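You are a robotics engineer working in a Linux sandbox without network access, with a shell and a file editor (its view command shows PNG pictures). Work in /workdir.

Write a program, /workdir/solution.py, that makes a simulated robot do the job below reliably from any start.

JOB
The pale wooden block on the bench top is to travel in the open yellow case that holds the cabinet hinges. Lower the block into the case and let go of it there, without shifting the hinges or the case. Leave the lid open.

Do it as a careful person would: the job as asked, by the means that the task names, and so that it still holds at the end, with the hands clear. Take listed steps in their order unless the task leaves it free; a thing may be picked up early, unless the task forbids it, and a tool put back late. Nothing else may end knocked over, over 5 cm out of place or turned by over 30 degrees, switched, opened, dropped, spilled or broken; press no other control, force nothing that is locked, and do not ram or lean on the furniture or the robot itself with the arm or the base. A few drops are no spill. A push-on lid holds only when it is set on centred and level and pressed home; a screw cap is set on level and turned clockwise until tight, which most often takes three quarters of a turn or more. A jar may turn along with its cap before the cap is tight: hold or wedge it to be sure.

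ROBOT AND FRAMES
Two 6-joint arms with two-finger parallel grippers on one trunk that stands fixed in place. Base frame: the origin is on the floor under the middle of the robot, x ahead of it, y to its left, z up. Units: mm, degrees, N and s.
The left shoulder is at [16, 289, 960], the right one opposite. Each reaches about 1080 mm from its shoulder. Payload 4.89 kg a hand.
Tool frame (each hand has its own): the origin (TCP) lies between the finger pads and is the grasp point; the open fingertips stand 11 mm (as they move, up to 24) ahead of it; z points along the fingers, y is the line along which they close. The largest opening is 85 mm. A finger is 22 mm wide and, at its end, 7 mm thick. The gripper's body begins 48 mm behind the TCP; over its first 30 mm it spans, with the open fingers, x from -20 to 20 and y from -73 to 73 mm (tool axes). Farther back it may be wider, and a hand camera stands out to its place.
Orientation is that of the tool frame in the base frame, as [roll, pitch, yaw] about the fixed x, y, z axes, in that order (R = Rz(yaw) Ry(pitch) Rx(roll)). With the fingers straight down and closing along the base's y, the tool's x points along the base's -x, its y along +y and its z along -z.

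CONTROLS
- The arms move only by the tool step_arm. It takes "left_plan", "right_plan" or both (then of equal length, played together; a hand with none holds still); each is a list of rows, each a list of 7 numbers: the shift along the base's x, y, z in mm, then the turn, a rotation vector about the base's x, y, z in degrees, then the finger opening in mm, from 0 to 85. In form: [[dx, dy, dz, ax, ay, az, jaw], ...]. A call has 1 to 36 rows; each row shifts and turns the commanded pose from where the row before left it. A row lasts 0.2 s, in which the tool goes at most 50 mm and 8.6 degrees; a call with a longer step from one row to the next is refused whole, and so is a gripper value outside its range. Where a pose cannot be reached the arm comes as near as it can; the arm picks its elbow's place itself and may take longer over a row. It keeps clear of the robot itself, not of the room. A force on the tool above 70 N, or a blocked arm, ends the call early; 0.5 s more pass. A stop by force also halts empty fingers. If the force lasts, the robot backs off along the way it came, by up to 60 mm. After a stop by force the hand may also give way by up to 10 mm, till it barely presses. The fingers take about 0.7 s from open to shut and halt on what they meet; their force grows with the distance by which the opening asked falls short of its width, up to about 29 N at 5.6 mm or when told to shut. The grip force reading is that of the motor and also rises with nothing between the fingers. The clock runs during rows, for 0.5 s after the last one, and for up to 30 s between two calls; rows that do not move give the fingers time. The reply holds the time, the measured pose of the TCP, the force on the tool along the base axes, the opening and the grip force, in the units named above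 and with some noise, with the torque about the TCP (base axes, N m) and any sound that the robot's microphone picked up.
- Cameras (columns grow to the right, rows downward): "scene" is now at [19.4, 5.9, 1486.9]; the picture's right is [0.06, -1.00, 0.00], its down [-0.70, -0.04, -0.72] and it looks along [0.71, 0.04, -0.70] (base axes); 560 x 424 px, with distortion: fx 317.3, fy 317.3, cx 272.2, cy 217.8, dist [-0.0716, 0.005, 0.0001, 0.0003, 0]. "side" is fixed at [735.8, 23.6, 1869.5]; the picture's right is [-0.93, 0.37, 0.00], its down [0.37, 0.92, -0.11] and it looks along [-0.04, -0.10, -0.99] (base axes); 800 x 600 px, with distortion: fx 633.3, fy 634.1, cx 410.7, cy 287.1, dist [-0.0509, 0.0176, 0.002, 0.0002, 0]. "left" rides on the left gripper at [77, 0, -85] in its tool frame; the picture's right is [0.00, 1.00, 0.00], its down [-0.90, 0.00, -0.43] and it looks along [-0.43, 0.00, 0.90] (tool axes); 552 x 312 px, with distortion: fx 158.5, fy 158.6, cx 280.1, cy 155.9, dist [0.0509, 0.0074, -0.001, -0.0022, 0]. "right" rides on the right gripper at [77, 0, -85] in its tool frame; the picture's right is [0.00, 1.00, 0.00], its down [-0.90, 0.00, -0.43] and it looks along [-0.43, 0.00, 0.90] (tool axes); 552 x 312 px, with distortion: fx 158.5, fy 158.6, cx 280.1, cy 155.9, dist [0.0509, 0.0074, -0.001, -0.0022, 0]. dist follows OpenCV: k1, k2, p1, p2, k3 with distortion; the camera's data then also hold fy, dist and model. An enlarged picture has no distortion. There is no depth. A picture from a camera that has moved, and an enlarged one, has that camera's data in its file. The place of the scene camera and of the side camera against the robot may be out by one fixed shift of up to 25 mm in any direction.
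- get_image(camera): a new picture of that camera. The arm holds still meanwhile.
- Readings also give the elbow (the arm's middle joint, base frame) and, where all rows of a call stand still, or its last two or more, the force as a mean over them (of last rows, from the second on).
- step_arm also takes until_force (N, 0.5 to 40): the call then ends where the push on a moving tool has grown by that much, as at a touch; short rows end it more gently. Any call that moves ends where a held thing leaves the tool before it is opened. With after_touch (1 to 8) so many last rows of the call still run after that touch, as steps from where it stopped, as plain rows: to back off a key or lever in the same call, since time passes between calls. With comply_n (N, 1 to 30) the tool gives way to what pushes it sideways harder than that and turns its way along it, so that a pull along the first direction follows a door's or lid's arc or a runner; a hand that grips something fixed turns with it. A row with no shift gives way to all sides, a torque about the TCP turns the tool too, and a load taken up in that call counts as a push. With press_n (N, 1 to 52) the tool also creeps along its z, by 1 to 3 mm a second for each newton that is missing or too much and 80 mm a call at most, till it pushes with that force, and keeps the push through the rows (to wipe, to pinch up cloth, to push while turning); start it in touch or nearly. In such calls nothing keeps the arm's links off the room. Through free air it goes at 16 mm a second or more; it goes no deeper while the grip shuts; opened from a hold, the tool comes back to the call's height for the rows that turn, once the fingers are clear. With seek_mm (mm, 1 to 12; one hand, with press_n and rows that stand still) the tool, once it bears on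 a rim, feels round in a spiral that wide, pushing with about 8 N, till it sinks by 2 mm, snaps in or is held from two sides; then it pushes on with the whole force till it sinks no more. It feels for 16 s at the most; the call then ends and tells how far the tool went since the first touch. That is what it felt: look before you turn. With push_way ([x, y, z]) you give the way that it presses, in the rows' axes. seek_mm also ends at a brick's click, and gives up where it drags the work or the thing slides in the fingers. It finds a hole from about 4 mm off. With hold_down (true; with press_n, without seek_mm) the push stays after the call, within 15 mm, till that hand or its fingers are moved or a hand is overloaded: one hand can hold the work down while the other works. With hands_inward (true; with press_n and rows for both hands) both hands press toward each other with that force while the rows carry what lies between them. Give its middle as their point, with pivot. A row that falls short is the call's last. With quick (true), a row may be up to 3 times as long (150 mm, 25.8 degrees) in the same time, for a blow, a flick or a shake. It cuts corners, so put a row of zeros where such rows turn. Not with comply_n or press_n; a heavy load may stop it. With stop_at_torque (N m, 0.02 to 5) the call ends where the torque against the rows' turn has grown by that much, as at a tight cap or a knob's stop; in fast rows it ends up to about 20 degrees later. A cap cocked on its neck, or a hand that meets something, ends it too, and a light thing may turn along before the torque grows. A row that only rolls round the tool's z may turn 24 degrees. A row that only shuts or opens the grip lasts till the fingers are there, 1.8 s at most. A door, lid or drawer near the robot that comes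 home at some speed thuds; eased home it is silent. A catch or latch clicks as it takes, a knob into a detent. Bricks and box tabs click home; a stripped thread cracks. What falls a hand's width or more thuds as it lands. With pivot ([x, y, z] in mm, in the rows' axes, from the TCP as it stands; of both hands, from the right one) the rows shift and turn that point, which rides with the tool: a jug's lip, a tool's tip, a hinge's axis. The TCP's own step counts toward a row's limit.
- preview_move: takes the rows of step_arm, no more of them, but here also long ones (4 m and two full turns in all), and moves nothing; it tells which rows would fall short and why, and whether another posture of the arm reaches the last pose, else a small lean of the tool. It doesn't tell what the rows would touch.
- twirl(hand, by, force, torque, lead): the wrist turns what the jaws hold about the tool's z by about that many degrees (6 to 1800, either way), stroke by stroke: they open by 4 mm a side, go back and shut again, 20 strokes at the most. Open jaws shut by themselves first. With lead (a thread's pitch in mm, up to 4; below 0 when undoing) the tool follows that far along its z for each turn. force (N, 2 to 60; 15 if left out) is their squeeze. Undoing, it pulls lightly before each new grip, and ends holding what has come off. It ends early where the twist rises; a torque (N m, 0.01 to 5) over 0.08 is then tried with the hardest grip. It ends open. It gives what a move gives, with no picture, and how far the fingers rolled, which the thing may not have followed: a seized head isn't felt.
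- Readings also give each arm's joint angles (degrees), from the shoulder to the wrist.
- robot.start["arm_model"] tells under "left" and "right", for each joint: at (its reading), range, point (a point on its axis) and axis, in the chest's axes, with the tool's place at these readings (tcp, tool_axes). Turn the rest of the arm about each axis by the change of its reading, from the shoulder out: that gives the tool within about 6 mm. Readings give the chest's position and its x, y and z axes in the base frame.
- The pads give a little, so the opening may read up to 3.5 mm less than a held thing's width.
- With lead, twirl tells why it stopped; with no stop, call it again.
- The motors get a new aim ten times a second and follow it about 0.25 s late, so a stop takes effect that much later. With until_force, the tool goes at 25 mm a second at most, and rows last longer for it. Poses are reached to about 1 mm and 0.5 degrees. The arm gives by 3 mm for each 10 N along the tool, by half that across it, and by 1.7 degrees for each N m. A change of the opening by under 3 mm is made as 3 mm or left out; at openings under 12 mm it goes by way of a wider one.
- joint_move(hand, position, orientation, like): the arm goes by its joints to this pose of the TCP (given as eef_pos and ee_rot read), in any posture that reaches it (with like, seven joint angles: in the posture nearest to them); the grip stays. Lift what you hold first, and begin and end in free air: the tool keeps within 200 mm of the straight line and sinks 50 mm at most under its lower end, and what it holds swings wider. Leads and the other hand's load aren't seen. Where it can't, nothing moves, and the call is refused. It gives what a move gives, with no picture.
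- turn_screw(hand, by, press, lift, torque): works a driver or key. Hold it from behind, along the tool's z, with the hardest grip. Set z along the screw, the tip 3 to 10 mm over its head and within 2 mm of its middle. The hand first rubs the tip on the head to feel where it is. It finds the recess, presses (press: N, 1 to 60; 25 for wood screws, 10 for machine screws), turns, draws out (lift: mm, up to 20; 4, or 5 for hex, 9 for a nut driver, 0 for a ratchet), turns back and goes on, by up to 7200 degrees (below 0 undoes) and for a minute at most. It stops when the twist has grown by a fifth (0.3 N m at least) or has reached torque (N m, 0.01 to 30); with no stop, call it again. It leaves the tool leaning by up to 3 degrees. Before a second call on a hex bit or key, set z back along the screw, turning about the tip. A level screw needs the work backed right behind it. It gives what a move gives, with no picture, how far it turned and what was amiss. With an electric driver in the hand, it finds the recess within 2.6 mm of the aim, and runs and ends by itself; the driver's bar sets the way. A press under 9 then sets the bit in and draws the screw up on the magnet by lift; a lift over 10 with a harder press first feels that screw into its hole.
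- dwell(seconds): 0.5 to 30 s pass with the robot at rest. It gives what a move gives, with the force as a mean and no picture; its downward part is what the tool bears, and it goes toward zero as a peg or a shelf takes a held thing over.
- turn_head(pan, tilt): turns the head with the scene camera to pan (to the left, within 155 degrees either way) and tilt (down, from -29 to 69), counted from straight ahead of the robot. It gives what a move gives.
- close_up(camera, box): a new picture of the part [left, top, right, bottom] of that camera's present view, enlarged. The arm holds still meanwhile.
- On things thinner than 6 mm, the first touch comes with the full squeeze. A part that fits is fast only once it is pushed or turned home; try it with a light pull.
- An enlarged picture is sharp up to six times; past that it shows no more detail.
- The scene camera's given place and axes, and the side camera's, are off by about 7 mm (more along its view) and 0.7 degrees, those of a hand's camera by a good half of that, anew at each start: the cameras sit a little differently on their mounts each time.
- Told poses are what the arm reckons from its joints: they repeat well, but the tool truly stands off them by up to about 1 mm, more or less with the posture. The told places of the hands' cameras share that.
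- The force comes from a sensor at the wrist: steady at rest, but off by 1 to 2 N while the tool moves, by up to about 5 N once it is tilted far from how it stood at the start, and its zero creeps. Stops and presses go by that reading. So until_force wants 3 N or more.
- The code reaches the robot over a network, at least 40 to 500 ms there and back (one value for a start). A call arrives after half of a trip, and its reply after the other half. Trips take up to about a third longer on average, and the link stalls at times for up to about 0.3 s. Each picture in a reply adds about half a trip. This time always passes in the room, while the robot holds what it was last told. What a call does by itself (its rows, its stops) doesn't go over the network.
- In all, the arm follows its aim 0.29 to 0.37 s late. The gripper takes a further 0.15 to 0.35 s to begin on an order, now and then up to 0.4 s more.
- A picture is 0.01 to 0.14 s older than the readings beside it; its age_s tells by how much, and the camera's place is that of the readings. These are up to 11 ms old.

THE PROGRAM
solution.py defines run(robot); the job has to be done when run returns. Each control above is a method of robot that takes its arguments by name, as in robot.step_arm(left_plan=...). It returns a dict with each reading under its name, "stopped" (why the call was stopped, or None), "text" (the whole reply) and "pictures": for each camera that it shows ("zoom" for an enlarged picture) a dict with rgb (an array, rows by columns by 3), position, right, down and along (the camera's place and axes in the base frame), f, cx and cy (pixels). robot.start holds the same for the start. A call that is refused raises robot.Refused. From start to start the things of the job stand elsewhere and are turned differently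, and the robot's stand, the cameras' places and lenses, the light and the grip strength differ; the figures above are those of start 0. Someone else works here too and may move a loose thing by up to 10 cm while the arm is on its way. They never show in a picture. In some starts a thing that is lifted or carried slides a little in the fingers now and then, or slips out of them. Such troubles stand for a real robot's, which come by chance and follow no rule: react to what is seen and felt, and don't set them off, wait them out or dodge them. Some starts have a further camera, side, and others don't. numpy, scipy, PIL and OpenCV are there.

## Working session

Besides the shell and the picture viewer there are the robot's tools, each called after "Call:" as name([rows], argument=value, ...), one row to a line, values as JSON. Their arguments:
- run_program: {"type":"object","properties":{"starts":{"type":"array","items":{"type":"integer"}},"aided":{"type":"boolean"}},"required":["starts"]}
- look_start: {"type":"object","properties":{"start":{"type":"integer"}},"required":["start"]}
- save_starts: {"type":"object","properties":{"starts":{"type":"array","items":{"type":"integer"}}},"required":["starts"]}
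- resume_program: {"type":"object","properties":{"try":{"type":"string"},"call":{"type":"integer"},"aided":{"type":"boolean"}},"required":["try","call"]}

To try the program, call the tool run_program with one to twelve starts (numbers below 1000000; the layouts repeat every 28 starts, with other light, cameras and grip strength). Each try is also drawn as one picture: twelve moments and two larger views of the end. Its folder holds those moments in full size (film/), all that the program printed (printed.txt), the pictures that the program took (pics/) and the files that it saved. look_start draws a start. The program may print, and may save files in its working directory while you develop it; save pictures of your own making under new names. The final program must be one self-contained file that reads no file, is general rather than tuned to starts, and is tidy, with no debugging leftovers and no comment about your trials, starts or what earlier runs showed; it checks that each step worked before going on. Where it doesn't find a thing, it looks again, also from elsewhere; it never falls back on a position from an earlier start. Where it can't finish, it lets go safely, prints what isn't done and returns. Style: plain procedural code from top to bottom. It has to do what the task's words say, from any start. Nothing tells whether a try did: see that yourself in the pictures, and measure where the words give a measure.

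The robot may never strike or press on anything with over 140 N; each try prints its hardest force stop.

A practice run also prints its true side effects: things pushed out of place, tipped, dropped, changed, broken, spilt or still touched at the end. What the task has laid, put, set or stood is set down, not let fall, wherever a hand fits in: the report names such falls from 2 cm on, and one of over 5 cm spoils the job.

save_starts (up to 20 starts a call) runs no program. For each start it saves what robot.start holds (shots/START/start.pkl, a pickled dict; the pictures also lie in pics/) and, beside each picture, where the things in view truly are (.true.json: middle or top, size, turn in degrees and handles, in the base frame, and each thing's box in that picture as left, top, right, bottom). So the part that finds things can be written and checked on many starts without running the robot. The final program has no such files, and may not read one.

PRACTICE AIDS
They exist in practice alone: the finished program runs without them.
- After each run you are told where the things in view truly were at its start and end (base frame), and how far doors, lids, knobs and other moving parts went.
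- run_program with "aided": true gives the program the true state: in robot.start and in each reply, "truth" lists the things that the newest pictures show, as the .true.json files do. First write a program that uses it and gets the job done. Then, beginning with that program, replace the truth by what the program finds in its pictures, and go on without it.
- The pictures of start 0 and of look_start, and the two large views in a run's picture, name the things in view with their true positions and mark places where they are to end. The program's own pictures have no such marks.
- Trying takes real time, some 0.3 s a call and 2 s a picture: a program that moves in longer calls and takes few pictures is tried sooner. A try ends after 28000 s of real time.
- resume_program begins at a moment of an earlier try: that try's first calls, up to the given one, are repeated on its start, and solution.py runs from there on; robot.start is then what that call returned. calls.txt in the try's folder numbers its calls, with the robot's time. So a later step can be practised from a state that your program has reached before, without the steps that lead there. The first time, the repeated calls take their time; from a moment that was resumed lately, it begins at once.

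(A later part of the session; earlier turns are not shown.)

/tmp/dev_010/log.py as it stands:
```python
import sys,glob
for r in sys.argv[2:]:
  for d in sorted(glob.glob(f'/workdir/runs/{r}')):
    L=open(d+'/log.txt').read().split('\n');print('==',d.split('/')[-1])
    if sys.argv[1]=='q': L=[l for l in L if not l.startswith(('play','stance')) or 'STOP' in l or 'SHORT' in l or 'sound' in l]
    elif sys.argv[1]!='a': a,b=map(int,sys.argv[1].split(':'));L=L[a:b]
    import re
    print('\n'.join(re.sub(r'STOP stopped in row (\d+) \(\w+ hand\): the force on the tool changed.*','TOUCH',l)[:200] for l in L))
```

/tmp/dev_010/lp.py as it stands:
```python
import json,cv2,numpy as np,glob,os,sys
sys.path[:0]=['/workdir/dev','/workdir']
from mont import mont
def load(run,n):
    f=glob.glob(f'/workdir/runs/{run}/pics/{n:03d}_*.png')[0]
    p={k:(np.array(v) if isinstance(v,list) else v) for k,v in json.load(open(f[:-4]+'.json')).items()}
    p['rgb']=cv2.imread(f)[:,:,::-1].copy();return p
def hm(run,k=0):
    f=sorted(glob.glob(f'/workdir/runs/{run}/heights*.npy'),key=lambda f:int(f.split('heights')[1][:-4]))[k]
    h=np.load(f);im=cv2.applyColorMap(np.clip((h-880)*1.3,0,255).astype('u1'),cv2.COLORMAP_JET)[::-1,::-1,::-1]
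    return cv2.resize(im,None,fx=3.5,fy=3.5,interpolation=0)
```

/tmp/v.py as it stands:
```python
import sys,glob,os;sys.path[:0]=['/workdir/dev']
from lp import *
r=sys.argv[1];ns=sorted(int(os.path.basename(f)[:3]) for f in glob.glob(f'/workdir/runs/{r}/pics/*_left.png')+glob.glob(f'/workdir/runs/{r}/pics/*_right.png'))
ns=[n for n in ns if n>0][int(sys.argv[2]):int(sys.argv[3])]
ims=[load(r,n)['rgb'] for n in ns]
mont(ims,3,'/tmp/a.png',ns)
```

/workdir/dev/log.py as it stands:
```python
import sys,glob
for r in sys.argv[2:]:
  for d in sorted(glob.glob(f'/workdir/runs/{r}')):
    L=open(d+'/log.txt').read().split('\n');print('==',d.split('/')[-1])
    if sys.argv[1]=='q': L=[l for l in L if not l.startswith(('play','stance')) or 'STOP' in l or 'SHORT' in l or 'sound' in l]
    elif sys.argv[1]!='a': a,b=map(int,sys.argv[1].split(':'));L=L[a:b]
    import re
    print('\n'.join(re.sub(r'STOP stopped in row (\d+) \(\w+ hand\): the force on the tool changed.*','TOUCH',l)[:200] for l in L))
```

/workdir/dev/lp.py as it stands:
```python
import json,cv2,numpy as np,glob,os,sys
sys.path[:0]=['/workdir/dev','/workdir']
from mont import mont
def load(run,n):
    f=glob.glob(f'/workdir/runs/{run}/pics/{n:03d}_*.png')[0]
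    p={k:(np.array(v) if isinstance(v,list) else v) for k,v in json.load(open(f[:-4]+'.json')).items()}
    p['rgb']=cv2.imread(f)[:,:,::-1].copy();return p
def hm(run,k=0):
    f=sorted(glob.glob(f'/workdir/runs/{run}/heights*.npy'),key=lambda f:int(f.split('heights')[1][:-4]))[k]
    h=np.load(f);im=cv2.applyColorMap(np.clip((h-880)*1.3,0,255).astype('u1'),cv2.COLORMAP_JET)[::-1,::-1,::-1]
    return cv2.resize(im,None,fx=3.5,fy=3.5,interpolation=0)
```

Call:
run_program(starts=[114,115,117,118,119,121,128,129,134,135,138,139])

```text
start 114: the program ran to its end; ended at 85 s after 35 calls; force stops 0; side effects: none; picture: runs/013_start114/film.png
truly, at the start (base frame, mm): cleat block middle [868.0, 290.0, 915.0], turned 154.0 degrees; hinge case top [796.0, -250.0, 885.0], turned -90.0 degrees; hinge case right latch middle [640.0, -363.0, 930.0], turned to 60.0 degrees (shut 0.0, open 60.0); hinge case left latch middle [640.0, -137.0, 930.0], turned to 60.0 degrees (shut 0.0, open 60.0)
truly, at the end (base frame, mm): cleat block middle [749.0, -213.0, 920.0], turned 90.0 degrees; hinge case top [796.0, -250.0, 885.0], turned -90.0 degrees; vise handle middle [545.0, 450.0, 942.0], turned to 0.0 degrees (shut 0.0, open 2700.0); vise jaw middle [678.0, 450.0, 953.0], slid to 0.0 (shut 0.0, open 45.0); hinge case right latch middle [640.0, -363.0, 930.0], turned to 60.0 degrees (shut 0.0, open 60.0)
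truly, parts that move: hinge case right latch turns from 0 (shut) to 60 (open) degrees: 60 at the start, 60 to 60 on the way, 60 at the end; hinge case left latch turns from 0 (shut) to 60 (open) degrees: 60 at the start, 60 to 60 on the way, 60 at the end; vise handle turns from 0 (shut) to 2700 (open) degrees: 0 at the start, 0 to 0 on the way, 0 at the end; vise jaw slides from 0 (shut) to 45 (open) mm: 0 at the start, 0 to 0 on the way, 0 at the end; hinge case lid turns from 0 (shut) to 100 (open) degrees: 100 at the start, 100 to 100 on the way, 100 at the end; nailer safety nose slides from 0 (shut) to 5 (open) mm: -0 at the start, -0 to -0 on the way, -0 at the end; brad nailer trigger slides from 0 (shut) to 7 (open) mm: -0 at the start, -0 to -0 on the way, -0 at the end; brass knobs drawer slides from 0 (shut) to 155 (open) mm: 0 at the start, 0 to 0 on the way, 0 at the end
Done: the block is in the case, beside the hinges.

start 115: the program ran to its end; ended at 64 s after 28 calls; force stops 0; side effects: none; picture: runs/013_start115/film.png
truly, at the start (base frame, mm): cleat block middle [924.0, 355.0, 915.0], turned 104.0 degrees; hinge case top [960.0, -33.0, 885.0], turned -90.0 degrees
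truly, at the end (base frame, mm): cleat block middle [913.0, -5.0, 920.0], turned 91.0 degrees; hinge case top [960.0, -33.0, 885.0], turned -90.0 degrees; vise handle middle [645.0, 550.0, 942.0], turned to 0.0 degrees (shut 0.0, open 2700.0)
truly, parts that move: vise handle turns from 0 (shut) to 2700 (open) degrees: 0 at the start, 0 to 0 on the way, 0 at the end; hinge case left latch turns from 0 (shut) to 60 (open) degrees: 60 at the start, 60 to 60 on the way, 60 at the end; hinge case lid turns from 0 (shut) to 100 (open) degrees: 100 at the start, 100 to 100 on the way, 100 at the end; hinge case right latch turns from 0 (shut) to 60 (open) degrees: 60 at the start, 60 to 60 on the way, 60 at the end; palm sander switch turns from -24 (shut) to 24 (open) degrees: -24 at the start, -24 to -24 on the way, -24 at the end; sander pad turns from 0 (shut) to 360 (open) degrees: 0 at the start, 0 to 0 on the way, 0 at the end; vise jaw slides from 0 (shut) to 45 (open) mm: 0 at the start, 0 to 0 on the way, 0 at the end
Done: the block is in the case, beside the hinges.

start 117: the program ran to its end; ended at 111 s after 47 calls; force stops 0; side effects: none; picture: runs/013_start117/film.png
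truly, at the start (base frame, mm): cleat block middle [933.0, 255.0, 915.0], turned -136.0 degrees; hinge case top [960.0, -110.0, 885.0], turned -90.0 degrees; hinge case right latch middle [804.0, -223.0, 930.0], turned to 60.0 degrees (shut 0.0, open 60.0); vise handle middle [645.0, 500.0, 942.0], turned to 0.0 degrees (shut 0.0, open 2700.0); hinge case left latch middle [804.0, 3.0, 930.0], turned to 60.0 degrees (shut 0.0, open 60.0)
truly, at the end (base frame, mm): cleat block middle [914.0, -141.0, 920.0], turned -90.0 degrees; hinge case top [960.0, -110.0, 885.0], turned -90.0 degrees; vise handle middle [645.0, 500.0, 942.0], turned to 0.0 degrees (shut 0.0, open 2700.0)
truly, parts that move: hinge case right latch turns from 0 (shut) to 60 (open) degrees: 60 at the start, 60 to 60 on the way, 60 at the end; vise handle turns from 0 (shut) to 2700 (open) degrees: 0 at the start, 0 to 0 on the way, 0 at the end; hinge case left latch turns from 0 (shut) to 60 (open) degrees: 60 at the start, 60 to 60 on the way, 60 at the end; hinge case lid turns from 0 (shut) to 100 (open) degrees: 100 at the start, 100 to 100 on the way, 100 at the end; sander pad turns from 0 (shut) to 360 (open) degrees: 0 at the start, 0 to 0 on the way, 0 at the end; vise jaw slides from 0 (shut) to 45 (open) mm: 0 at the start, 0 to 0 on the way, 0 at the end; palm sander switch turns from -24 (shut) to 24 (open) degrees: -24 at the start, -24 to -24 on the way, -24 at the end
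Done: the block is in the case, beside the hinges.

start 118: the program ran to its end; ended at 136 s after 68 calls; force stops 0; side effects: hinge case was pushed out of place; picture: runs/013_start118/film.png
truly, at the start (base frame, mm): cleat block middle [915.0, 323.0, 915.0], turned 87.0 degrees; hinge case top [910.0, -77.0, 885.0], turned -90.0 degrees; vise handle middle [595.0, 500.0, 942.0], turned to 0.0 degrees (shut 0.0, open 2700.0); vise jaw middle [728.0, 500.0, 953.0], slid to 0.0 (shut 0.0, open 45.0); hinge case right latch middle [754.0, -190.0, 930.0], turned to 60.0 degrees (shut 0.0, open 60.0)
truly, at the end (base frame, mm): cleat block middle [862.0, -161.0, 920.0], turned -84.0 degrees; hinge case top [916.0, -190.0, 885.0], turned -82.0 degrees; vise handle middle [595.0, 500.0, 942.0], turned to 0.0 degrees (shut 0.0, open 2700.0)
truly, parts that move: vise handle turns from 0 (shut) to 2700 (open) degrees: 0 at the start, 0 to 0 on the way, 0 at the end; vise jaw slides from 0 (shut) to 45 (open) mm: 0 at the start, 0 to 0 on the way, 0 at the end; hinge case right latch turns from 0 (shut) to 60 (open) degrees: 60 at the start, 60 to 60 on the way, 60 at the end; hinge case left latch turns from 0 (shut) to 60 (open) degrees: 60 at the start, 60 to 60 on the way, 60 at the end; hinge case lid turns from 0 (shut) to 100 (open) degrees: 100 at the start, 99.8 to 100 on the way, 99.9 at the end; palm sander switch turns from -24 (shut) to 24 (open) degrees: -24 at the start, -24 to -24 on the way, -24 at the end; sander pad turns from 0 (shut) to 360 (open) degrees: 0 at the start, 0 to 0 on the way, 0 at the end; nailer safety nose slides from 0 (shut) to 5 (open) mm: -0 at the start, -0 to -0 on the way, -0 at the end
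Done: the block is in the case, beside the hinges.

start 119: the program ran to its end; ended at 69 s after 29 calls; force stops 0; side effects: none; picture: runs/013_start119/film.png
truly, at the start (base frame, mm): cleat block middle [882.0, 267.0, 915.0], turned 83.0 degrees; hinge case top [874.0, -250.0, 885.0], turned -90.0 degrees; hinge case left latch middle [718.0, -137.0, 930.0], turned to 60.0 degrees (shut 0.0, open 60.0); hinge case right latch middle [718.0, -363.0, 930.0], turned to 60.0 degrees (shut 0.0, open 60.0)
truly, at the end (base frame, mm): cleat block middle [824.0, -218.0, 920.0], turned 90.0 degrees; hinge case top [874.0, -250.0, 885.0], turned -90.0 degrees; vise handle middle [595.0, 450.0, 942.0], turned to 0.0 degrees (shut 0.0, open 2700.0)
truly, parts that move: hinge case left latch turns from 0 (shut) to 60 (open) degrees: 60 at the start, 60 to 60 on the way, 60 at the end; hinge case right latch turns from 0 (shut) to 60 (open) degrees: 60 at the start, 60 to 60 on the way, 60 at the end; vise handle turns from 0 (shut) to 2700 (open) degrees: 0 at the start, 0 to 0 on the way, 0 at the end; hinge case lid turns from 0 (shut) to 100 (open) degrees: 100 at the start, 100 to 100 on the way, 100 at the end; palm sander switch turns from -24 (shut) to 24 (open) degrees: -24 at the start, -24 to -24 on the way, -24 at the end; sander pad turns from 0 (shut) to 360 (open) degrees: 0 at the start, 0 to 0 on the way, 0 at the end; vise jaw slides from 0 (shut) to 45 (open) mm: 0 at the start, 0 to 0 on the way, 0 at the end
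Done: the block is in the case, beside the hinges.

start 121: the program ran to its end; ended at 60 s after 28 calls; force stops 0; side effects: none; picture: runs/013_start121/film.png
truly, at the start (base frame, mm): cleat block middle [763.0, 401.0, 915.0], turned 163.0 degrees; hinge case top [805.0, -150.0, 885.0], turned -90.0 degrees; hinge case right latch middle [649.0, -263.0, 930.0], turned to 60.0 degrees (shut 0.0, open 60.0); hinge case left latch middle [649.0, -37.0, 930.0], turned to 60.0 degrees (shut 0.0, open 60.0); vise handle middle [545.0, 550.0, 942.0], turned to 0.0 degrees (shut 0.0, open 2700.0); hinge case middle [782.0, -150.0, 922.0], turned -90.0 degrees; palm sander switch middle [893.0, 250.0, 961.0], turned to -24.0 degrees (shut -24.0, open 24.0); cabinet hinge middle [833.0, -262.0, 895.0], turned -92.0 degrees; vise jaw middle [678.0, 550.0, 953.0], slid to 0.0 (shut 0.0, open 45.0); cabinet hinge middle [836.0, -190.0, 895.0], turned -91.0 degrees
truly, at the end (base frame, mm): cleat block middle [750.0, -134.0, 920.0], turned -90.0 degrees; hinge case top [805.0, -150.0, 885.0], turned -90.0 degrees; vise handle middle [545.0, 550.0, 942.0], turned to 0.0 degrees (shut 0.0, open 2700.0); vise jaw middle [678.0, 550.0, 953.0], slid to 0.0 (shut 0.0, open 45.0)
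truly, parts that move: hinge case right latch turns from 0 (shut) to 60 (open) degrees: 60 at the start, 60 to 60 on the way, 60 at the end; hinge case left latch turns from 0 (shut) to 60 (open) degrees: 60 at the start, 60 to 60 on the way, 60 at the end; vise handle turns from 0 (shut) to 2700 (open) degrees: 0 at the start, 0 to 0 on the way, 0 at the end; palm sander switch turns from -24 (shut) to 24 (open) degrees: -24 at the start, -24 to -24 on the way, -24 at the end; vise jaw slides from 0 (shut) to 45 (open) mm: 0 at the start, 0 to 0 on the way, 0 at the end; hinge case lid turns from 0 (shut) to 100 (open) degrees: 100 at the start, 100 to 100 on the way, 100 at the end; sander pad turns from 0 (shut) to 360 (open) degrees: 0 at the start, 0 to 0 on the way, 0 at the end
Done: the block is in the case, beside the hinges.

start 128: the program ran to its end; ended at 68 s after 28 calls; force stops 0; side effects: none; picture: runs/013_start128/film.png
truly, at the start (base frame, mm): cleat block middle [874.0, 286.0, 915.0], turned 49.0 degrees; hinge case top [910.0, -142.0, 885.0], turned -90.0 degrees; hinge case right latch middle [754.0, -255.0, 930.0], turned to 60.0 degrees (shut 0.0, open 60.0); hinge case left latch middle [754.0, -29.0, 930.0], turned to 60.0 degrees (shut 0.0, open 60.0); vise handle middle [595.0, 450.0, 942.0], turned to 0.0 degrees (shut 0.0, open 2700.0)
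truly, at the end (base frame, mm): cleat block middle [862.0, -110.0, 920.0], turned -90.0 degrees; hinge case top [910.0, -142.0, 885.0], turned -90.0 degrees; vise handle middle [595.0, 450.0, 942.0], turned to 0.0 degrees (shut 0.0, open 2700.0)
truly, parts that move: hinge case right latch turns from 0 (shut) to 60 (open) degrees: 60 at the start, 60 to 60 on the way, 60 at the end; hinge case left latch turns from 0 (shut) to 60 (open) degrees: 60 at the start, 60 to 60 on the way, 60 at the end; vise handle turns from 0 (shut) to 2700 (open) degrees: 0 at the start, 0 to 0 on the way, 0 at the end; hinge case lid turns from 0 (shut) to 100 (open) degrees: 100 at the start, 100 to 100 on the way, 100 at the end; sander pad turns from 0 (shut) to 360 (open) degrees: 0 at the start, 0 to 0 on the way, 0 at the end; vise jaw slides from 0 (shut) to 45 (open) mm: 0 at the start, 0 to 0 on the way, 0 at the end; palm sander switch turns from -24 (shut) to 24 (open) degrees: -24 at the start, -24 to -24 on the way, -24 at the end
Done: the block is in the case, beside the hinges.

start 129: the program ran to its end; ended at 69 s after 29 calls; force stops 0; side effects: none; picture: runs/013_start129/film.png
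truly, at the start (base frame, mm): cleat block middle [1025.0, 243.0, 915.0], turned 10.0 degrees; hinge case top [960.0, -37.0, 885.0], turned -90.0 degrees
truly, at the end (base frame, mm): cleat block middle [911.0, -3.0, 920.0], turned -90.0 degrees; hinge case top [960.0, -37.0, 885.0], turned -90.0 degrees; vise handle middle [645.0, 550.0, 942.0], turned to 0.0 degrees (shut 0.0, open 2700.0)
truly, parts that move: vise handle turns from 0 (shut) to 2700 (open) degrees: 0 at the start, 0 to 0 on the way, 0 at the end; hinge case left latch turns from 0 (shut) to 60 (open) degrees: 60 at the start, 60 to 60 on the way, 60 at the end; hinge case lid turns from 0 (shut) to 100 (open) degrees: 100 at the start, 100 to 100 on the way, 100 at the end; hinge case right latch turns from 0 (shut) to 60 (open) degrees: 60 at the start, 60 to 60 on the way, 60 at the end; sander pad turns from 0 (shut) to 360 (open) degrees: 0 at the start, 0 to 0 on the way, 0 at the end; vise jaw slides from 0 (shut) to 45 (open) mm: 0 at the start, 0 to 0 on the way, 0 at the end; palm sander switch turns from -24 (shut) to 24 (open) degrees: -24 at the start, -24 to -24 on the way, -24 at the end
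Done: the block is in the case, beside the hinges.

start 134: the program ran to its end; ended at 77 s after 29 calls; force stops 0; side effects: none; picture: runs/013_start134/film.png
truly, at the start (base frame, mm): cleat block middle [709.0, 328.0, 915.0], turned 89.0 degrees; hinge case top [910.0, -135.0, 885.0], turned -90.0 degrees
truly, at the end (base frame, mm): cleat block middle [860.0, -103.0, 920.0], turned -90.0 degrees; hinge case top [910.0, -135.0, 885.0], turned -90.0 degrees; vise handle middle [595.0, 500.0, 942.0], turned to 0.0 degrees (shut 0.0, open 2700.0)
truly, parts that move: vise handle turns from 0 (shut) to 2700 (open) degrees: 0 at the start, 0 to 0 on the way, 0 at the end; hinge case lid turns from 0 (shut) to 100 (open) degrees: 100 at the start, 100 to 100 on the way, 100 at the end; hinge case right latch turns from 0 (shut) to 60 (open) degrees: 60 at the start, 60 to 60 on the way, 60 at the end; hinge case left latch turns from 0 (shut) to 60 (open) degrees: 60 at the start, 60 to 60 on the way, 60 at the end; nailer safety nose slides from 0 (shut) to 5 (open) mm: -0 at the start, -0 to -0 on the way, -0 at the end; vise jaw slides from 0 (shut) to 45 (open) mm: 0 at the start, 0 to 0 on the way, 0 at the end; palm sander switch turns from -24 (shut) to 24 (open) degrees: -24 at the start, -24 to -24 on the way, -24 at the end; sander pad turns from 0 (shut) to 360 (open) degrees: 0 at the start, 0 to 0 on the way, 0 at the end
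Done: the block is in the case, beside the hinges.

start 135: the program ran to its end; ended at 68 s after 28 calls; force stops 0; side effects: none; picture: runs/013_start135/film.png
truly, at the start (base frame, mm): cleat block middle [1021.0, 256.0, 915.0], turned -10.0 degrees; hinge case top [910.0, -28.0, 885.0], turned -90.0 degrees; hinge case right latch middle [754.0, -141.0, 930.0], turned to 60.0 degrees (shut 0.0, open 60.0)
truly, at the end (base frame, mm): cleat block middle [863.0, 2.0, 920.0], turned -90.0 degrees; hinge case top [910.0, -28.0, 885.0], turned -90.0 degrees; vise handle middle [595.0, 500.0, 942.0], turned to 0.0 degrees (shut 0.0, open 2700.0)
truly, parts that move: hinge case right latch turns from 0 (shut) to 60 (open) degrees: 60 at the start, 60 to 60 on the way, 60 at the end; vise handle turns from 0 (shut) to 2700 (open) degrees: 0 at the start, 0 to 0 on the way, 0 at the end; hinge case left latch turns from 0 (shut) to 60 (open) degrees: 60 at the start, 60 to 60 on the way, 60 at the end; hinge case lid turns from 0 (shut) to 100 (open) degrees: 100 at the start, 100 to 100 on the way, 100 at the end; palm sander switch turns from -24 (shut) to 24 (open) degrees: -24 at the start, -24 to -24 on the way, -24 at the end; sander pad turns from 0 (shut) to 360 (open) degrees: 0 at the start, 0 to 0 on the way, 0 at the end; vise jaw slides from 0 (shut) to 45 (open) mm: 0 at the start, 0 to 0 on the way, 0 at the end
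Done: the block is in the case, beside the hinges.

start 138: the program ran to its end; ended at 122 s after 50 calls; force stops 0; side effects: none; picture: runs/013_start138/film.png
truly, at the start (base frame, mm): cleat block middle [953.0, 188.0, 915.0], turned -94.0 degrees; hinge case top [960.0, -199.0, 885.0], turned -90.0 degrees; vise handle middle [645.0, 450.0, 942.0], turned to 0.0 degrees (shut 0.0, open 2700.0); vise jaw middle [778.0, 450.0, 953.0], slid to 0.0 (shut 0.0, open 45.0)
truly, at the end (base frame, mm): cleat block middle [910.0, -230.0, 920.0], turned 90.0 degrees; hinge case top [960.0, -199.0, 885.0], turned -90.0 degrees; vise handle middle [645.0, 450.0, 942.0], turned to 0.0 degrees (shut 0.0, open 2700.0)
truly, parts that move: vise handle turns from 0 (shut) to 2700 (open) degrees: 0 at the start, 0 to 0 on the way, 0 at the end; vise jaw slides from 0 (shut) to 45 (open) mm: 0 at the start, 0 to 0 on the way, 0 at the end; hinge case right latch turns from 0 (shut) to 60 (open) degrees: 60 at the start, 60 to 60 on the way, 60 at the end; hinge case lid turns from 0 (shut) to 100 (open) degrees: 100 at the start, 100 to 100 on the way, 100 at the end; hinge case left latch turns from 0 (shut) to 60 (open) degrees: 60 at the start, 60 to 60 on the way, 60 at the end; nailer safety nose slides from 0 (shut) to 5 (open) mm: -0 at the start, -0 to -0 on the way, -0 at the end; brad nailer trigger slides from 0 (shut) to 7 (open) mm: -0 at the start, -0 to -0 on the way, -0 at the end; palm sander switch turns from -24 (shut) to 24 (open) degrees: -24 at the start, -24 to -24 on the way, -24 at the end
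Done: the block is in the case, beside the hinges.

start 139: the program ran to its end; ended at 69 s after 28 calls; force stops 0; side effects: none; picture: runs/013_start139/film.png
truly, at the start (base frame, mm): cleat block middle [1001.0, 126.0, 915.0], turned -37.0 degrees; hinge case top [910.0, -130.0, 885.0], turned -90.0 degrees; hinge case right latch middle [754.0, -243.0, 930.0], turned to 60.0 degrees (shut 0.0, open 60.0); vise handle middle [595.0, 500.0, 942.0], turned to 0.0 degrees (shut 0.0, open 2700.0); hinge case left latch middle [754.0, -17.0, 930.0], turned to 60.0 degrees (shut 0.0, open 60.0)
truly, at the end (base frame, mm): cleat block middle [863.0, -102.0, 920.0], turned -90.0 degrees; hinge case top [910.0, -130.0, 885.0], turned -90.0 degrees; vise handle middle [595.0, 500.0, 942.0], turned to 0.0 degrees (shut 0.0, open 2700.0)
truly, parts that move: hinge case right latch turns from 0 (shut) to 60 (open) degrees: 60 at the start, 60 to 60 on the way, 60 at the end; vise handle turns from 0 (shut) to 2700 (open) degrees: 0 at the start, 0 to 0 on the way, 0 at the end; hinge case left latch turns from 0 (shut) to 60 (open) degrees: 60 at the start, 60 to 60 on the way, 60 at the end; hinge case lid turns from 0 (shut) to 100 (open) degrees: 100 at the start, 100 to 100 on the way, 100 at the end; sander pad turns from 0 (shut) to 360 (open) degrees: 0 at the start, 0 to 0 on the way, 0 at the end; vise jaw slides from 0 (shut) to 45 (open) mm: 0 at the start, 0 to 0 on the way, 0 at the end; palm sander switch turns from -24 (shut) to 24 (open) degrees: -24 at the start, -24 to -24 on the way, -24 at the end
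Done: the block is in the case, beside the hinges.
```

```bash
cd /workdir && python3 dev/log.py a 013_start118 | grep -v stance | head -48 | cut -c1-190; python3 /tmp/v.py 013_start118 0 9
```

```text
== 013_start118
play l [ 399.7 539.9 1260. 180. -0.1 0.2] 85.3 [-0.1 -0.3 0.1] 2.10
play r [ 399.4 -539.2 1260.5 -180. -0.2 -0.2] 85.3 [-0.2 -0.3 0.1] 4.60
play l [ 871.2 73.5 1110.4 -90.2 30.1 -0.2] 85.3 [-0.1 1.2 -0.9] 11.30
case [916. -68.] [914.5 -76. 922.5 0.3 0. 0. ] 0.70 hinges 2876 [-20.]
head error [ -2. -8. -29.]
head fits [918.5 322.5 915. 87.5 0. 0. ] 0.46 [ 832.5 -363. 915. 88. 0. 0. ] 0.25
play l [ 828.9 333.8 1189.4 -179.9 -13.7 0.2] 85.3 [ 0. -0.6 -0.1] 18.20
above [918.5 322.5] [917. 318. 915. 88. 0. 0.] on edge 0.43
grasp left [917. 318. 941. 268. 35. 0.] 143.05
play l [ 916.8 317.9 1051. -92. 35. 0.2] 70.5 [ 0.2 0.7 -1.3] 24.40
hover [917. 322. 915. 87.5 0. 0. ] 0.68
final grasp left [917. 322. 941. 274.5 15. 0. ] 93.75
play l [ 917.4 321.4 1030.6 -85.6 14.9 -0.3] 70.5 [-0.1 0.2 -0.9] 26.80
play l [916.9 321.9 987.2 -85.5 14.9 0.2] 70.5 [-0.3 0.4 -0.4] 30.60
low [0.5 0.5 0. ] -0.50 0.73
play l [916.8 322. 941. -85.5 14.9 0.2] 70.5 [-0.5 0.1 -0.2] 34.60
play l [916.8 322.4 941.6 -85.6 15.1 0.3] 38.1 [-0.6 0. 1.8] 36.80
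closed [-0.8 -2.2 1.5] [-0.8 27.5 15. ] 0.41
play l [917. 322.2 985.2 -85.6 15.1 -0.2] 38.1 [-0.3 0.3 -2.7] 38.60
play l [ 856.8 -45.9 1061.3 -89.5 15. 12. ] 38.1 [-0.5 0.2 -2.2] 42.10
grip [ 2.2 -0.6 2.5] [ 1.5 28.5 15. ] 0.45
case held [-13.2 -14.5 6.4] 0.73 [ -7.8 -61. 6.7] 0.77
seat [840.4 -67.4 920. -83.3 0. 0. ] [-57.8 30. -2.5]
play l [ 840.5 -68.6 1062.8 -83.3 15.2 10.2] 38.1 [ 0.5 0.2 -3.2] 43.70
play l [ 841.1 -68.6 1029.4 -83.4 15. 7.2] 38.1 [-0.2 -0.1 -2.2] 46.10 TOUCH
play l [ 840.8 -68.6 1029.3 -83.3 14.9 7.1] 38.1 [-0.8 -0.4 0. ] 47.10 TOUCH
grip [-0.4 0.9 5.5] [ 1.1 34. 15. ] 0.43
set down True hand 80.80 gap 75.56
play l [ 840.6 -69. 1063.7 -83.3 15.2 9.5] 38.1 [-0.3 0.2 -3. ] 48.70
play l [ 834.6 -69.4 1069. -83.4 15.2 8.3] 38.1 [ 0. 0.1 -3. ] 49.70
play l [ 834.8 -69.7 1028.5 -83.3 15. 5.2] 38.1 [-0.3 0. -1.7] 52.40 TOUCH
play l [ 834.8 -69.3 1028.7 -83.4 15. 4.9] 38.1 [-0.2 0.3 -2.3] 53.40 TOUCH
grip [ 0. -0.2 -0.5] [ 1.1 33.5 15. ] 0.45
set down True hand 74.70 gap 75.32
play l [ 834.6 -69.5 1067.9 -83.3 15. 7.7] 38.1 [ 0.1 -0.1 -2.8] 55.00
rest [841.2 189.5 915. 210. 0. 0. ]
play l [ 840.1 189.2 995.3 -150. 14.7 0.2] 38.1 [-0.4 -0.1 -2.3] 58.60
grip [-0.8 -1.2 5.5] [ 0.4 39. 15. ] 0.32
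play l [ 841.5 189.4 998.1 -150. 15.2 0. ] 38.1 [-0.5 0.6 -2.4] 59.80
play l [ 841. 189.6 961.4 -150. 15.2 0. ] 38.1 [ 0.1 0.6 -1.7] 63.10 TOUCH
play l [ 841. 189.7 951.3 -149.9 15. -0.1] 38.1 [-0.8 0.1 0.3] 65.20 TOUCH
grip [-0.4 0. -3.5] [ 0. 35.5 15. ] 0.33
set down True hand -2.70 gap 0.80
play l [ 841. 189.7 951.3 -149.9 14.9 -0.1] 46.4 [-0.4 0.3 0. ] 66.80
play l [ 841. 189.7 1065.7 -149.9 14.7 7.8] 46.4 [ 0. 0.4 -0.7] 69.30
play l [ 399.4 539.3 1260.8 -180. 0.1 0.3] 46.4 [ 0.1 -0.5 -0.3] 73.00
play r [ 894.4 -302. 1111.2 89.9 30.1 -0.1] 85.3 [-0.6 -0.2 1.5] 78.60
```

View /tmp/a.png

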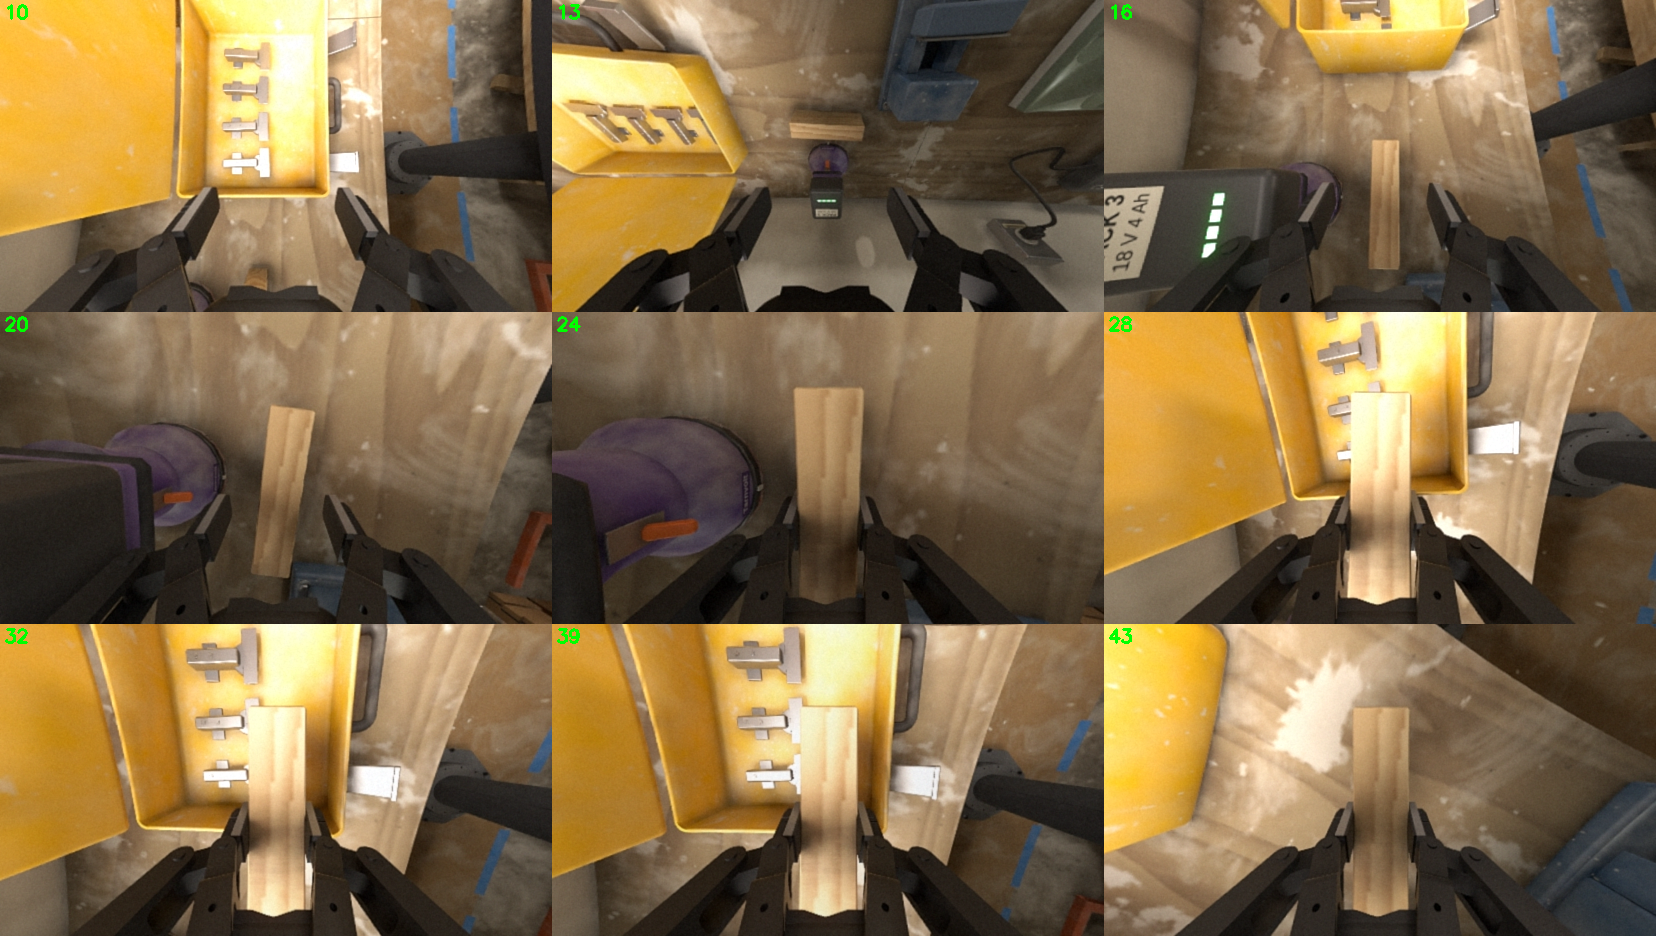

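```bash
cd /workdir; ls; ls dev; ls runs/013_start118; wc -l dev/p1_vision.py dev/p2_plan.py dev/p3_act.py; cat dev/p2_plan.py
```

```text
dev
pics
runs
shots
solution.py
start0
a.png
b.png
build.sh
c.png
ds.py
ed.py
explore1.py
inj_drop.py
inj_moved.py
log.py
lp.py
mont.py
p1_vision.py
p2_plan.py
p3_act.py
reach.py
solution_v1.py
t1.py
t10.py
t11.py
t12.py
t13.py
t14.py
t2.py
t3.py
t4.py
t5.py
t6.py
t7.py
t8.py
t9.py
tr.py
util.py
calls.txt
film
film.png
heights18.npy
heights24.npy
heights87.npy
heights95.npy
log.txt
pics
printed.txt
solution.py
  392 dev/p1_vision.py
  176 dev/p2_plan.py
  451 dev/p3_act.py
 1019 total
# ---------------------------------------------------------------- planning

def arm_geometry(start, hand):
    """The lengths that decide an arm's reach, from its joint model."""
    model, chest = start["arm_model"][hand], np.array(start["chest position"])
    points, axes = np.array(model["point"]), np.array(model["axis"])
    links = points[[3, 4]] - points[[1, 3]]
    return {"base": chest + points[0] @ np.array(start["chest axes"]),
            "length": np.linalg.norm(np.cross(links, axes[1]), axis=1).sum(),
            "offset": (points[5] - points[0]) @ axes[1],
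            "wrist": abs((points[6] - points[5]) @ axes[5]),
            "tool": abs((np.array(model["tcp"]) - points[5]) @ axes[6])}


def posture(arm, poses):
    """For hand poses: the arm's bearing, its spare length, and the last joint's angle from its dead end."""
    axes = tool_axes(poses)
    wrist = poses[..., :3] - arm["tool"] * axes[..., 2] - arm["base"]
    radius = np.maximum(np.hypot(wrist[..., 0], wrist[..., 1]), abs(arm["offset"]))
    bearing = np.arctan2(wrist[..., 1], wrist[..., 0]) - np.arcsin(arm["offset"] / radius)
    across = np.stack([-np.sin(bearing), np.cos(bearing), 0 * bearing], -1)
    outward = np.cross(axes[..., 2], across)
    outward /= np.linalg.norm(outward, axis=-1, keepdims=True)
    spare = arm["length"] - np.linalg.norm(np.cross(wrist - arm["wrist"] * outward, across), axis=-1)
    roll = np.degrees(np.arctan2(np.sum(outward * axes[..., 1], -1), np.sum(outward * axes[..., 0], -1))) % 360
    return np.degrees(bearing), spare, roll


def reachable(arm, poses, spare_length=SPARE_LENGTH):
    """Whether the arm reaches the poses with the elbow still bent and the last joint within its range."""
    _, spare, roll = posture(arm, poses)
    return (spare > spare_length) & (np.abs(roll - 180) < 173)


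def unwound(arm, pose):
    """The same hand pose with its heading counted as the last joint turns."""
    bearing, _, roll = posture(arm, pose)
    return shifted(pose, yaw=360 * np.round((bearing + roll - pose[3]) / 360))


def drawn_in(arm, poses, by=0.0):
    """The poses, drawn toward the shoulder by so much, and on until the arm is long enough."""
    poses = np.array(poses, float)
    way = arm["base"][:2] - poses[..., :2]
    poses[..., :2] += by * way
    for _ in range(4):
        poses[..., :2] += np.maximum(SPARE_LENGTH - posture(arm, poses)[1], 0)[..., None] * way
    return poses


def raised(arm, pose, by):
    """The pose lifted, and leaned as little as keeps it within reach."""
    poses = shifted(pose, z=by) + np.outer(sorted(span(12, 2), key=abs), [0, 0, 0, 0, 0, 1])
    spare = posture(arm, poses)[1]
    return poses[np.argmax(np.minimum(spare, 2 * SPARE_LENGTH))]


def overlap(heights, poses, points, axes=tool_axes):
    """For each pose, how deep the points that ride on it lie in obstacles."""
    placed = points @ np.swapaxes(axes(poses), -1, -2) + poses[..., None, :3]
    i = np.clip(np.round((placed[..., 0] - MAP_X[0]) / MAP_CELL).astype(int), 0, len(MAP_X) - 1)
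    j = np.clip(np.round((placed[..., 1] - MAP_Y[0]) / MAP_CELL).astype(int), 0, len(MAP_Y) - 1)
    return np.maximum(heights[i, j] + 8 - placed[..., 2], 0).max(-1)


def box_shape(size):
    """Points all over a box, in its own frame."""
    return grid(*[np.linspace(-length / 2, length / 2, 2 + int(length // 45)) for length in size])


def route(arm, heights, start, goal, shape):
    """Poses from start to goal that stay within reach and clear of obstacles, with room to spare if there is any."""
    start, goal = unwound(arm, start), unwound(arm, goal)
    corners = [[start, goal]]
    for height, back_first, back_last in grid([CARRY_Z - 50, CARRY_Z, CARRY_Z + 70, CARRY_Z + 130], [0, 70, 140], [0, 70]):
        first, last = (shifted(pose, z=max(height - pose[2], 0)) for pose in (start, goal))
        corners.append([start, drawn_in(arm, first, back_first), drawn_in(arm, last, back_last), goal])
    routes = [drawn_in(arm, np.concatenate([np.linspace(a, b, 24) for a, b in zip(way, way[1:])])) for way in corners]
    wary = np.maximum(ndimage.grey_dilation(heights, size=9), RIM_Z)

    def cost(poses):
        steps = np.diff(poses[:, :3], axis=0)
        narrow = np.linalg.norm(steps[:, :2], axis=1) @ np.minimum(overlap(wary, poses[1:], shape), 40)
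        blocked = 8 * overlap(heights, poses, shape).sum() + 2000 * np.sum(~reachable(arm, poses, 2.0))
        return np.linalg.norm(steps, axis=1).sum() + 0.1 * narrow + blocked

    return np.r_[[start], min(routes, key=cost)]


def seat_in_case(world, hand, grip, spare_length=2.0):
    """The block's place between the front wall and the hinges for this hand and grip, or None if there is none."""
    arm, hinges = world["arms"][hand], world["hinges"]
    size, tilt = BLOCK["on edge"], abs(grip[4])
    nearest = -CASE[0] / 2 + WALL + np.interp(tilt, [0, 20, 30, 40], [35, 42, 50, 52])
    for along in (30, 45, 58):
        middle = SIDE[hand] * along
        beside = np.sort(hinges[np.abs(hinges[:, 1] - middle) < size[0] / 2 + 15, 0])
        room = (beside[15] if len(beside) > 15 else np.inf) - size[1] / 2 - nearest
        block = shifted(world["case"], nearest + np.clip(room / 2, 5, 12), middle,
                        FLOOR_Z + size[2] / 2 - world["case"][2], yaw=-90 * SIDE[hand])
        pose = hand_for(block, grip)
        poses = np.array([pose, raised(arm, pose, CLEAR_OF_RIM)])
        if tilt < MAX_TILT and room > 0 and reachable(arm, poses, spare_length).all():
            return block
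    return None


def seating_costs(world, hand, stance):
    """For each grip of a stance, how hard it is for this hand to go on to the case with it."""
    arm, costs = world["arms"][hand], np.zeros(len(GRIPS[stance]))
    for index, grip in enumerate(GRIPS[stance] if stance == "on edge" else []):
        seat = seat_in_case(world, hand, grip, 10.0)
        if seat is None:
            costs[index] = 80
        else:
            costs[index] = np.clip(-0.3 * posture(arm, shifted(hand_for(seat, grip), z=CLEAR_OF_RIM + 20))[1], 0, 30)
    return costs


def can_stand(world, hand, poses):
    """Whether the hand reaches poses at the bench and can rise straight from them."""
    arm = world["arms"][hand]
    return reachable(arm, poses) & reachable(arm, shifted(poses, z=CLEAR_OF_BLOCK))


def choose_grasp(world, block, stance):
    """The best hand, pose and grip for taking the block; None if it is out of reach."""
    best, lowest = None, np.inf
    turn, skew, lean, choice = grid([0, 180], [0, -7, 7], span(18, 6), range(len(GRIPS[stance]))).T
    choice = choice.astype(int)
    grips = GRIPS[stance][choice]
    poses = hand_for(shifted(block, yaw=turn + skew), grips)
    poses[:, 5] = lean
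    shared = 0.3 * np.abs(grips[:, 4] - 15) + 3 * np.abs(skew) + 8 * np.abs(lean)
    shared += 4 * overlap(world["heights"], poses, HAND_SHAPE)
    for hand in SIDE:
        cost = shared + seating_costs(world, hand, stance)[choice]
        now = hand_pose(world, hand)
        cost += 0.02 * np.linalg.norm(poses[:, :3] - now[:3], axis=1) - 4 * np.cos(np.radians(poses[:, 3] - now[3]))
        for pose in world["failed"]:
            alike = (np.cos(np.radians(poses[:, 3] - pose[3])) > 0) & np.all(np.abs(poses - pose)[:, 4:] < [12, 3], 1)
            cost += 90 * (alike & (np.linalg.norm(poses[:, :3] - pose[:3], axis=1) < 25))
        cost[~can_stand(world, hand, poses)] = np.inf
        index = np.argmin(cost)
        if cost[index] < lowest:
            best, lowest = (hand, poses[index], grips[index]), cost[index]
    return best


def choose_rest(world, load, shunned):
    """A pose for the held block on free bench, from where one of the hands can take it on; None if there is none."""
    hand, size, case, heights = load["hand"], load["size"], world["case"], world["heights"]
    stance = next(name for name in BLOCK if BLOCK[name][2] == size[2])
    blocks = grid(case[0] + np.arange(-80, 50, 20), case[1] + span(560, 20), [BENCH_Z + size[2] / 2],
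                  np.arange(0, 360, 15), [0], [0])
    poses = hand_for(blocks, load["grip"])
    free = can_stand(world, hand, poses) & (overlap(heights, blocks, box_shape(size + [30, 30, -20]), box_axes) == 0)
    for place in shunned:
        free &= np.linalg.norm(blocks[:, :2] - place[:2], axis=1) > 70
    blocks, poses = blocks[free], poses[free]
    if not len(blocks):
        return None
    onward = np.full(len(blocks), 500.0)
    for other in SIDE:
        for grip, seating in zip(GRIPS[stance], seating_costs(world, other, stance)):
            for turn in (0, 180) if size[1] == BLOCK[stance][1] else (90, 270):
                grasps = hand_for(shifted(blocks, yaw=turn), grip)
                _, spare, roll = posture(world["arms"][other], shifted(grasps, z=CLEAR_OF_BLOCK))
                cost = 2 * seating + 0.3 * grip[4] + 4 * overlap(heights, grasps, HAND_SHAPE * [1.2, 1.2, 1])
                cost += 2 * np.maximum(20 - spare, 0) + 2 * np.maximum(np.abs(roll - 180) - 160, 0)
                onward = np.where(can_stand(world, other, grasps), np.minimum(onward, cost), onward)
    distance = np.linalg.norm(poses[:, :2] - hand_pose(world, hand)[:2], axis=1)
    return blocks[np.argmin(onward + 4 * overlap(heights, poses, HAND_SHAPE * [1.2, 1.2, 1]) + 0.05 * distance)]
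```

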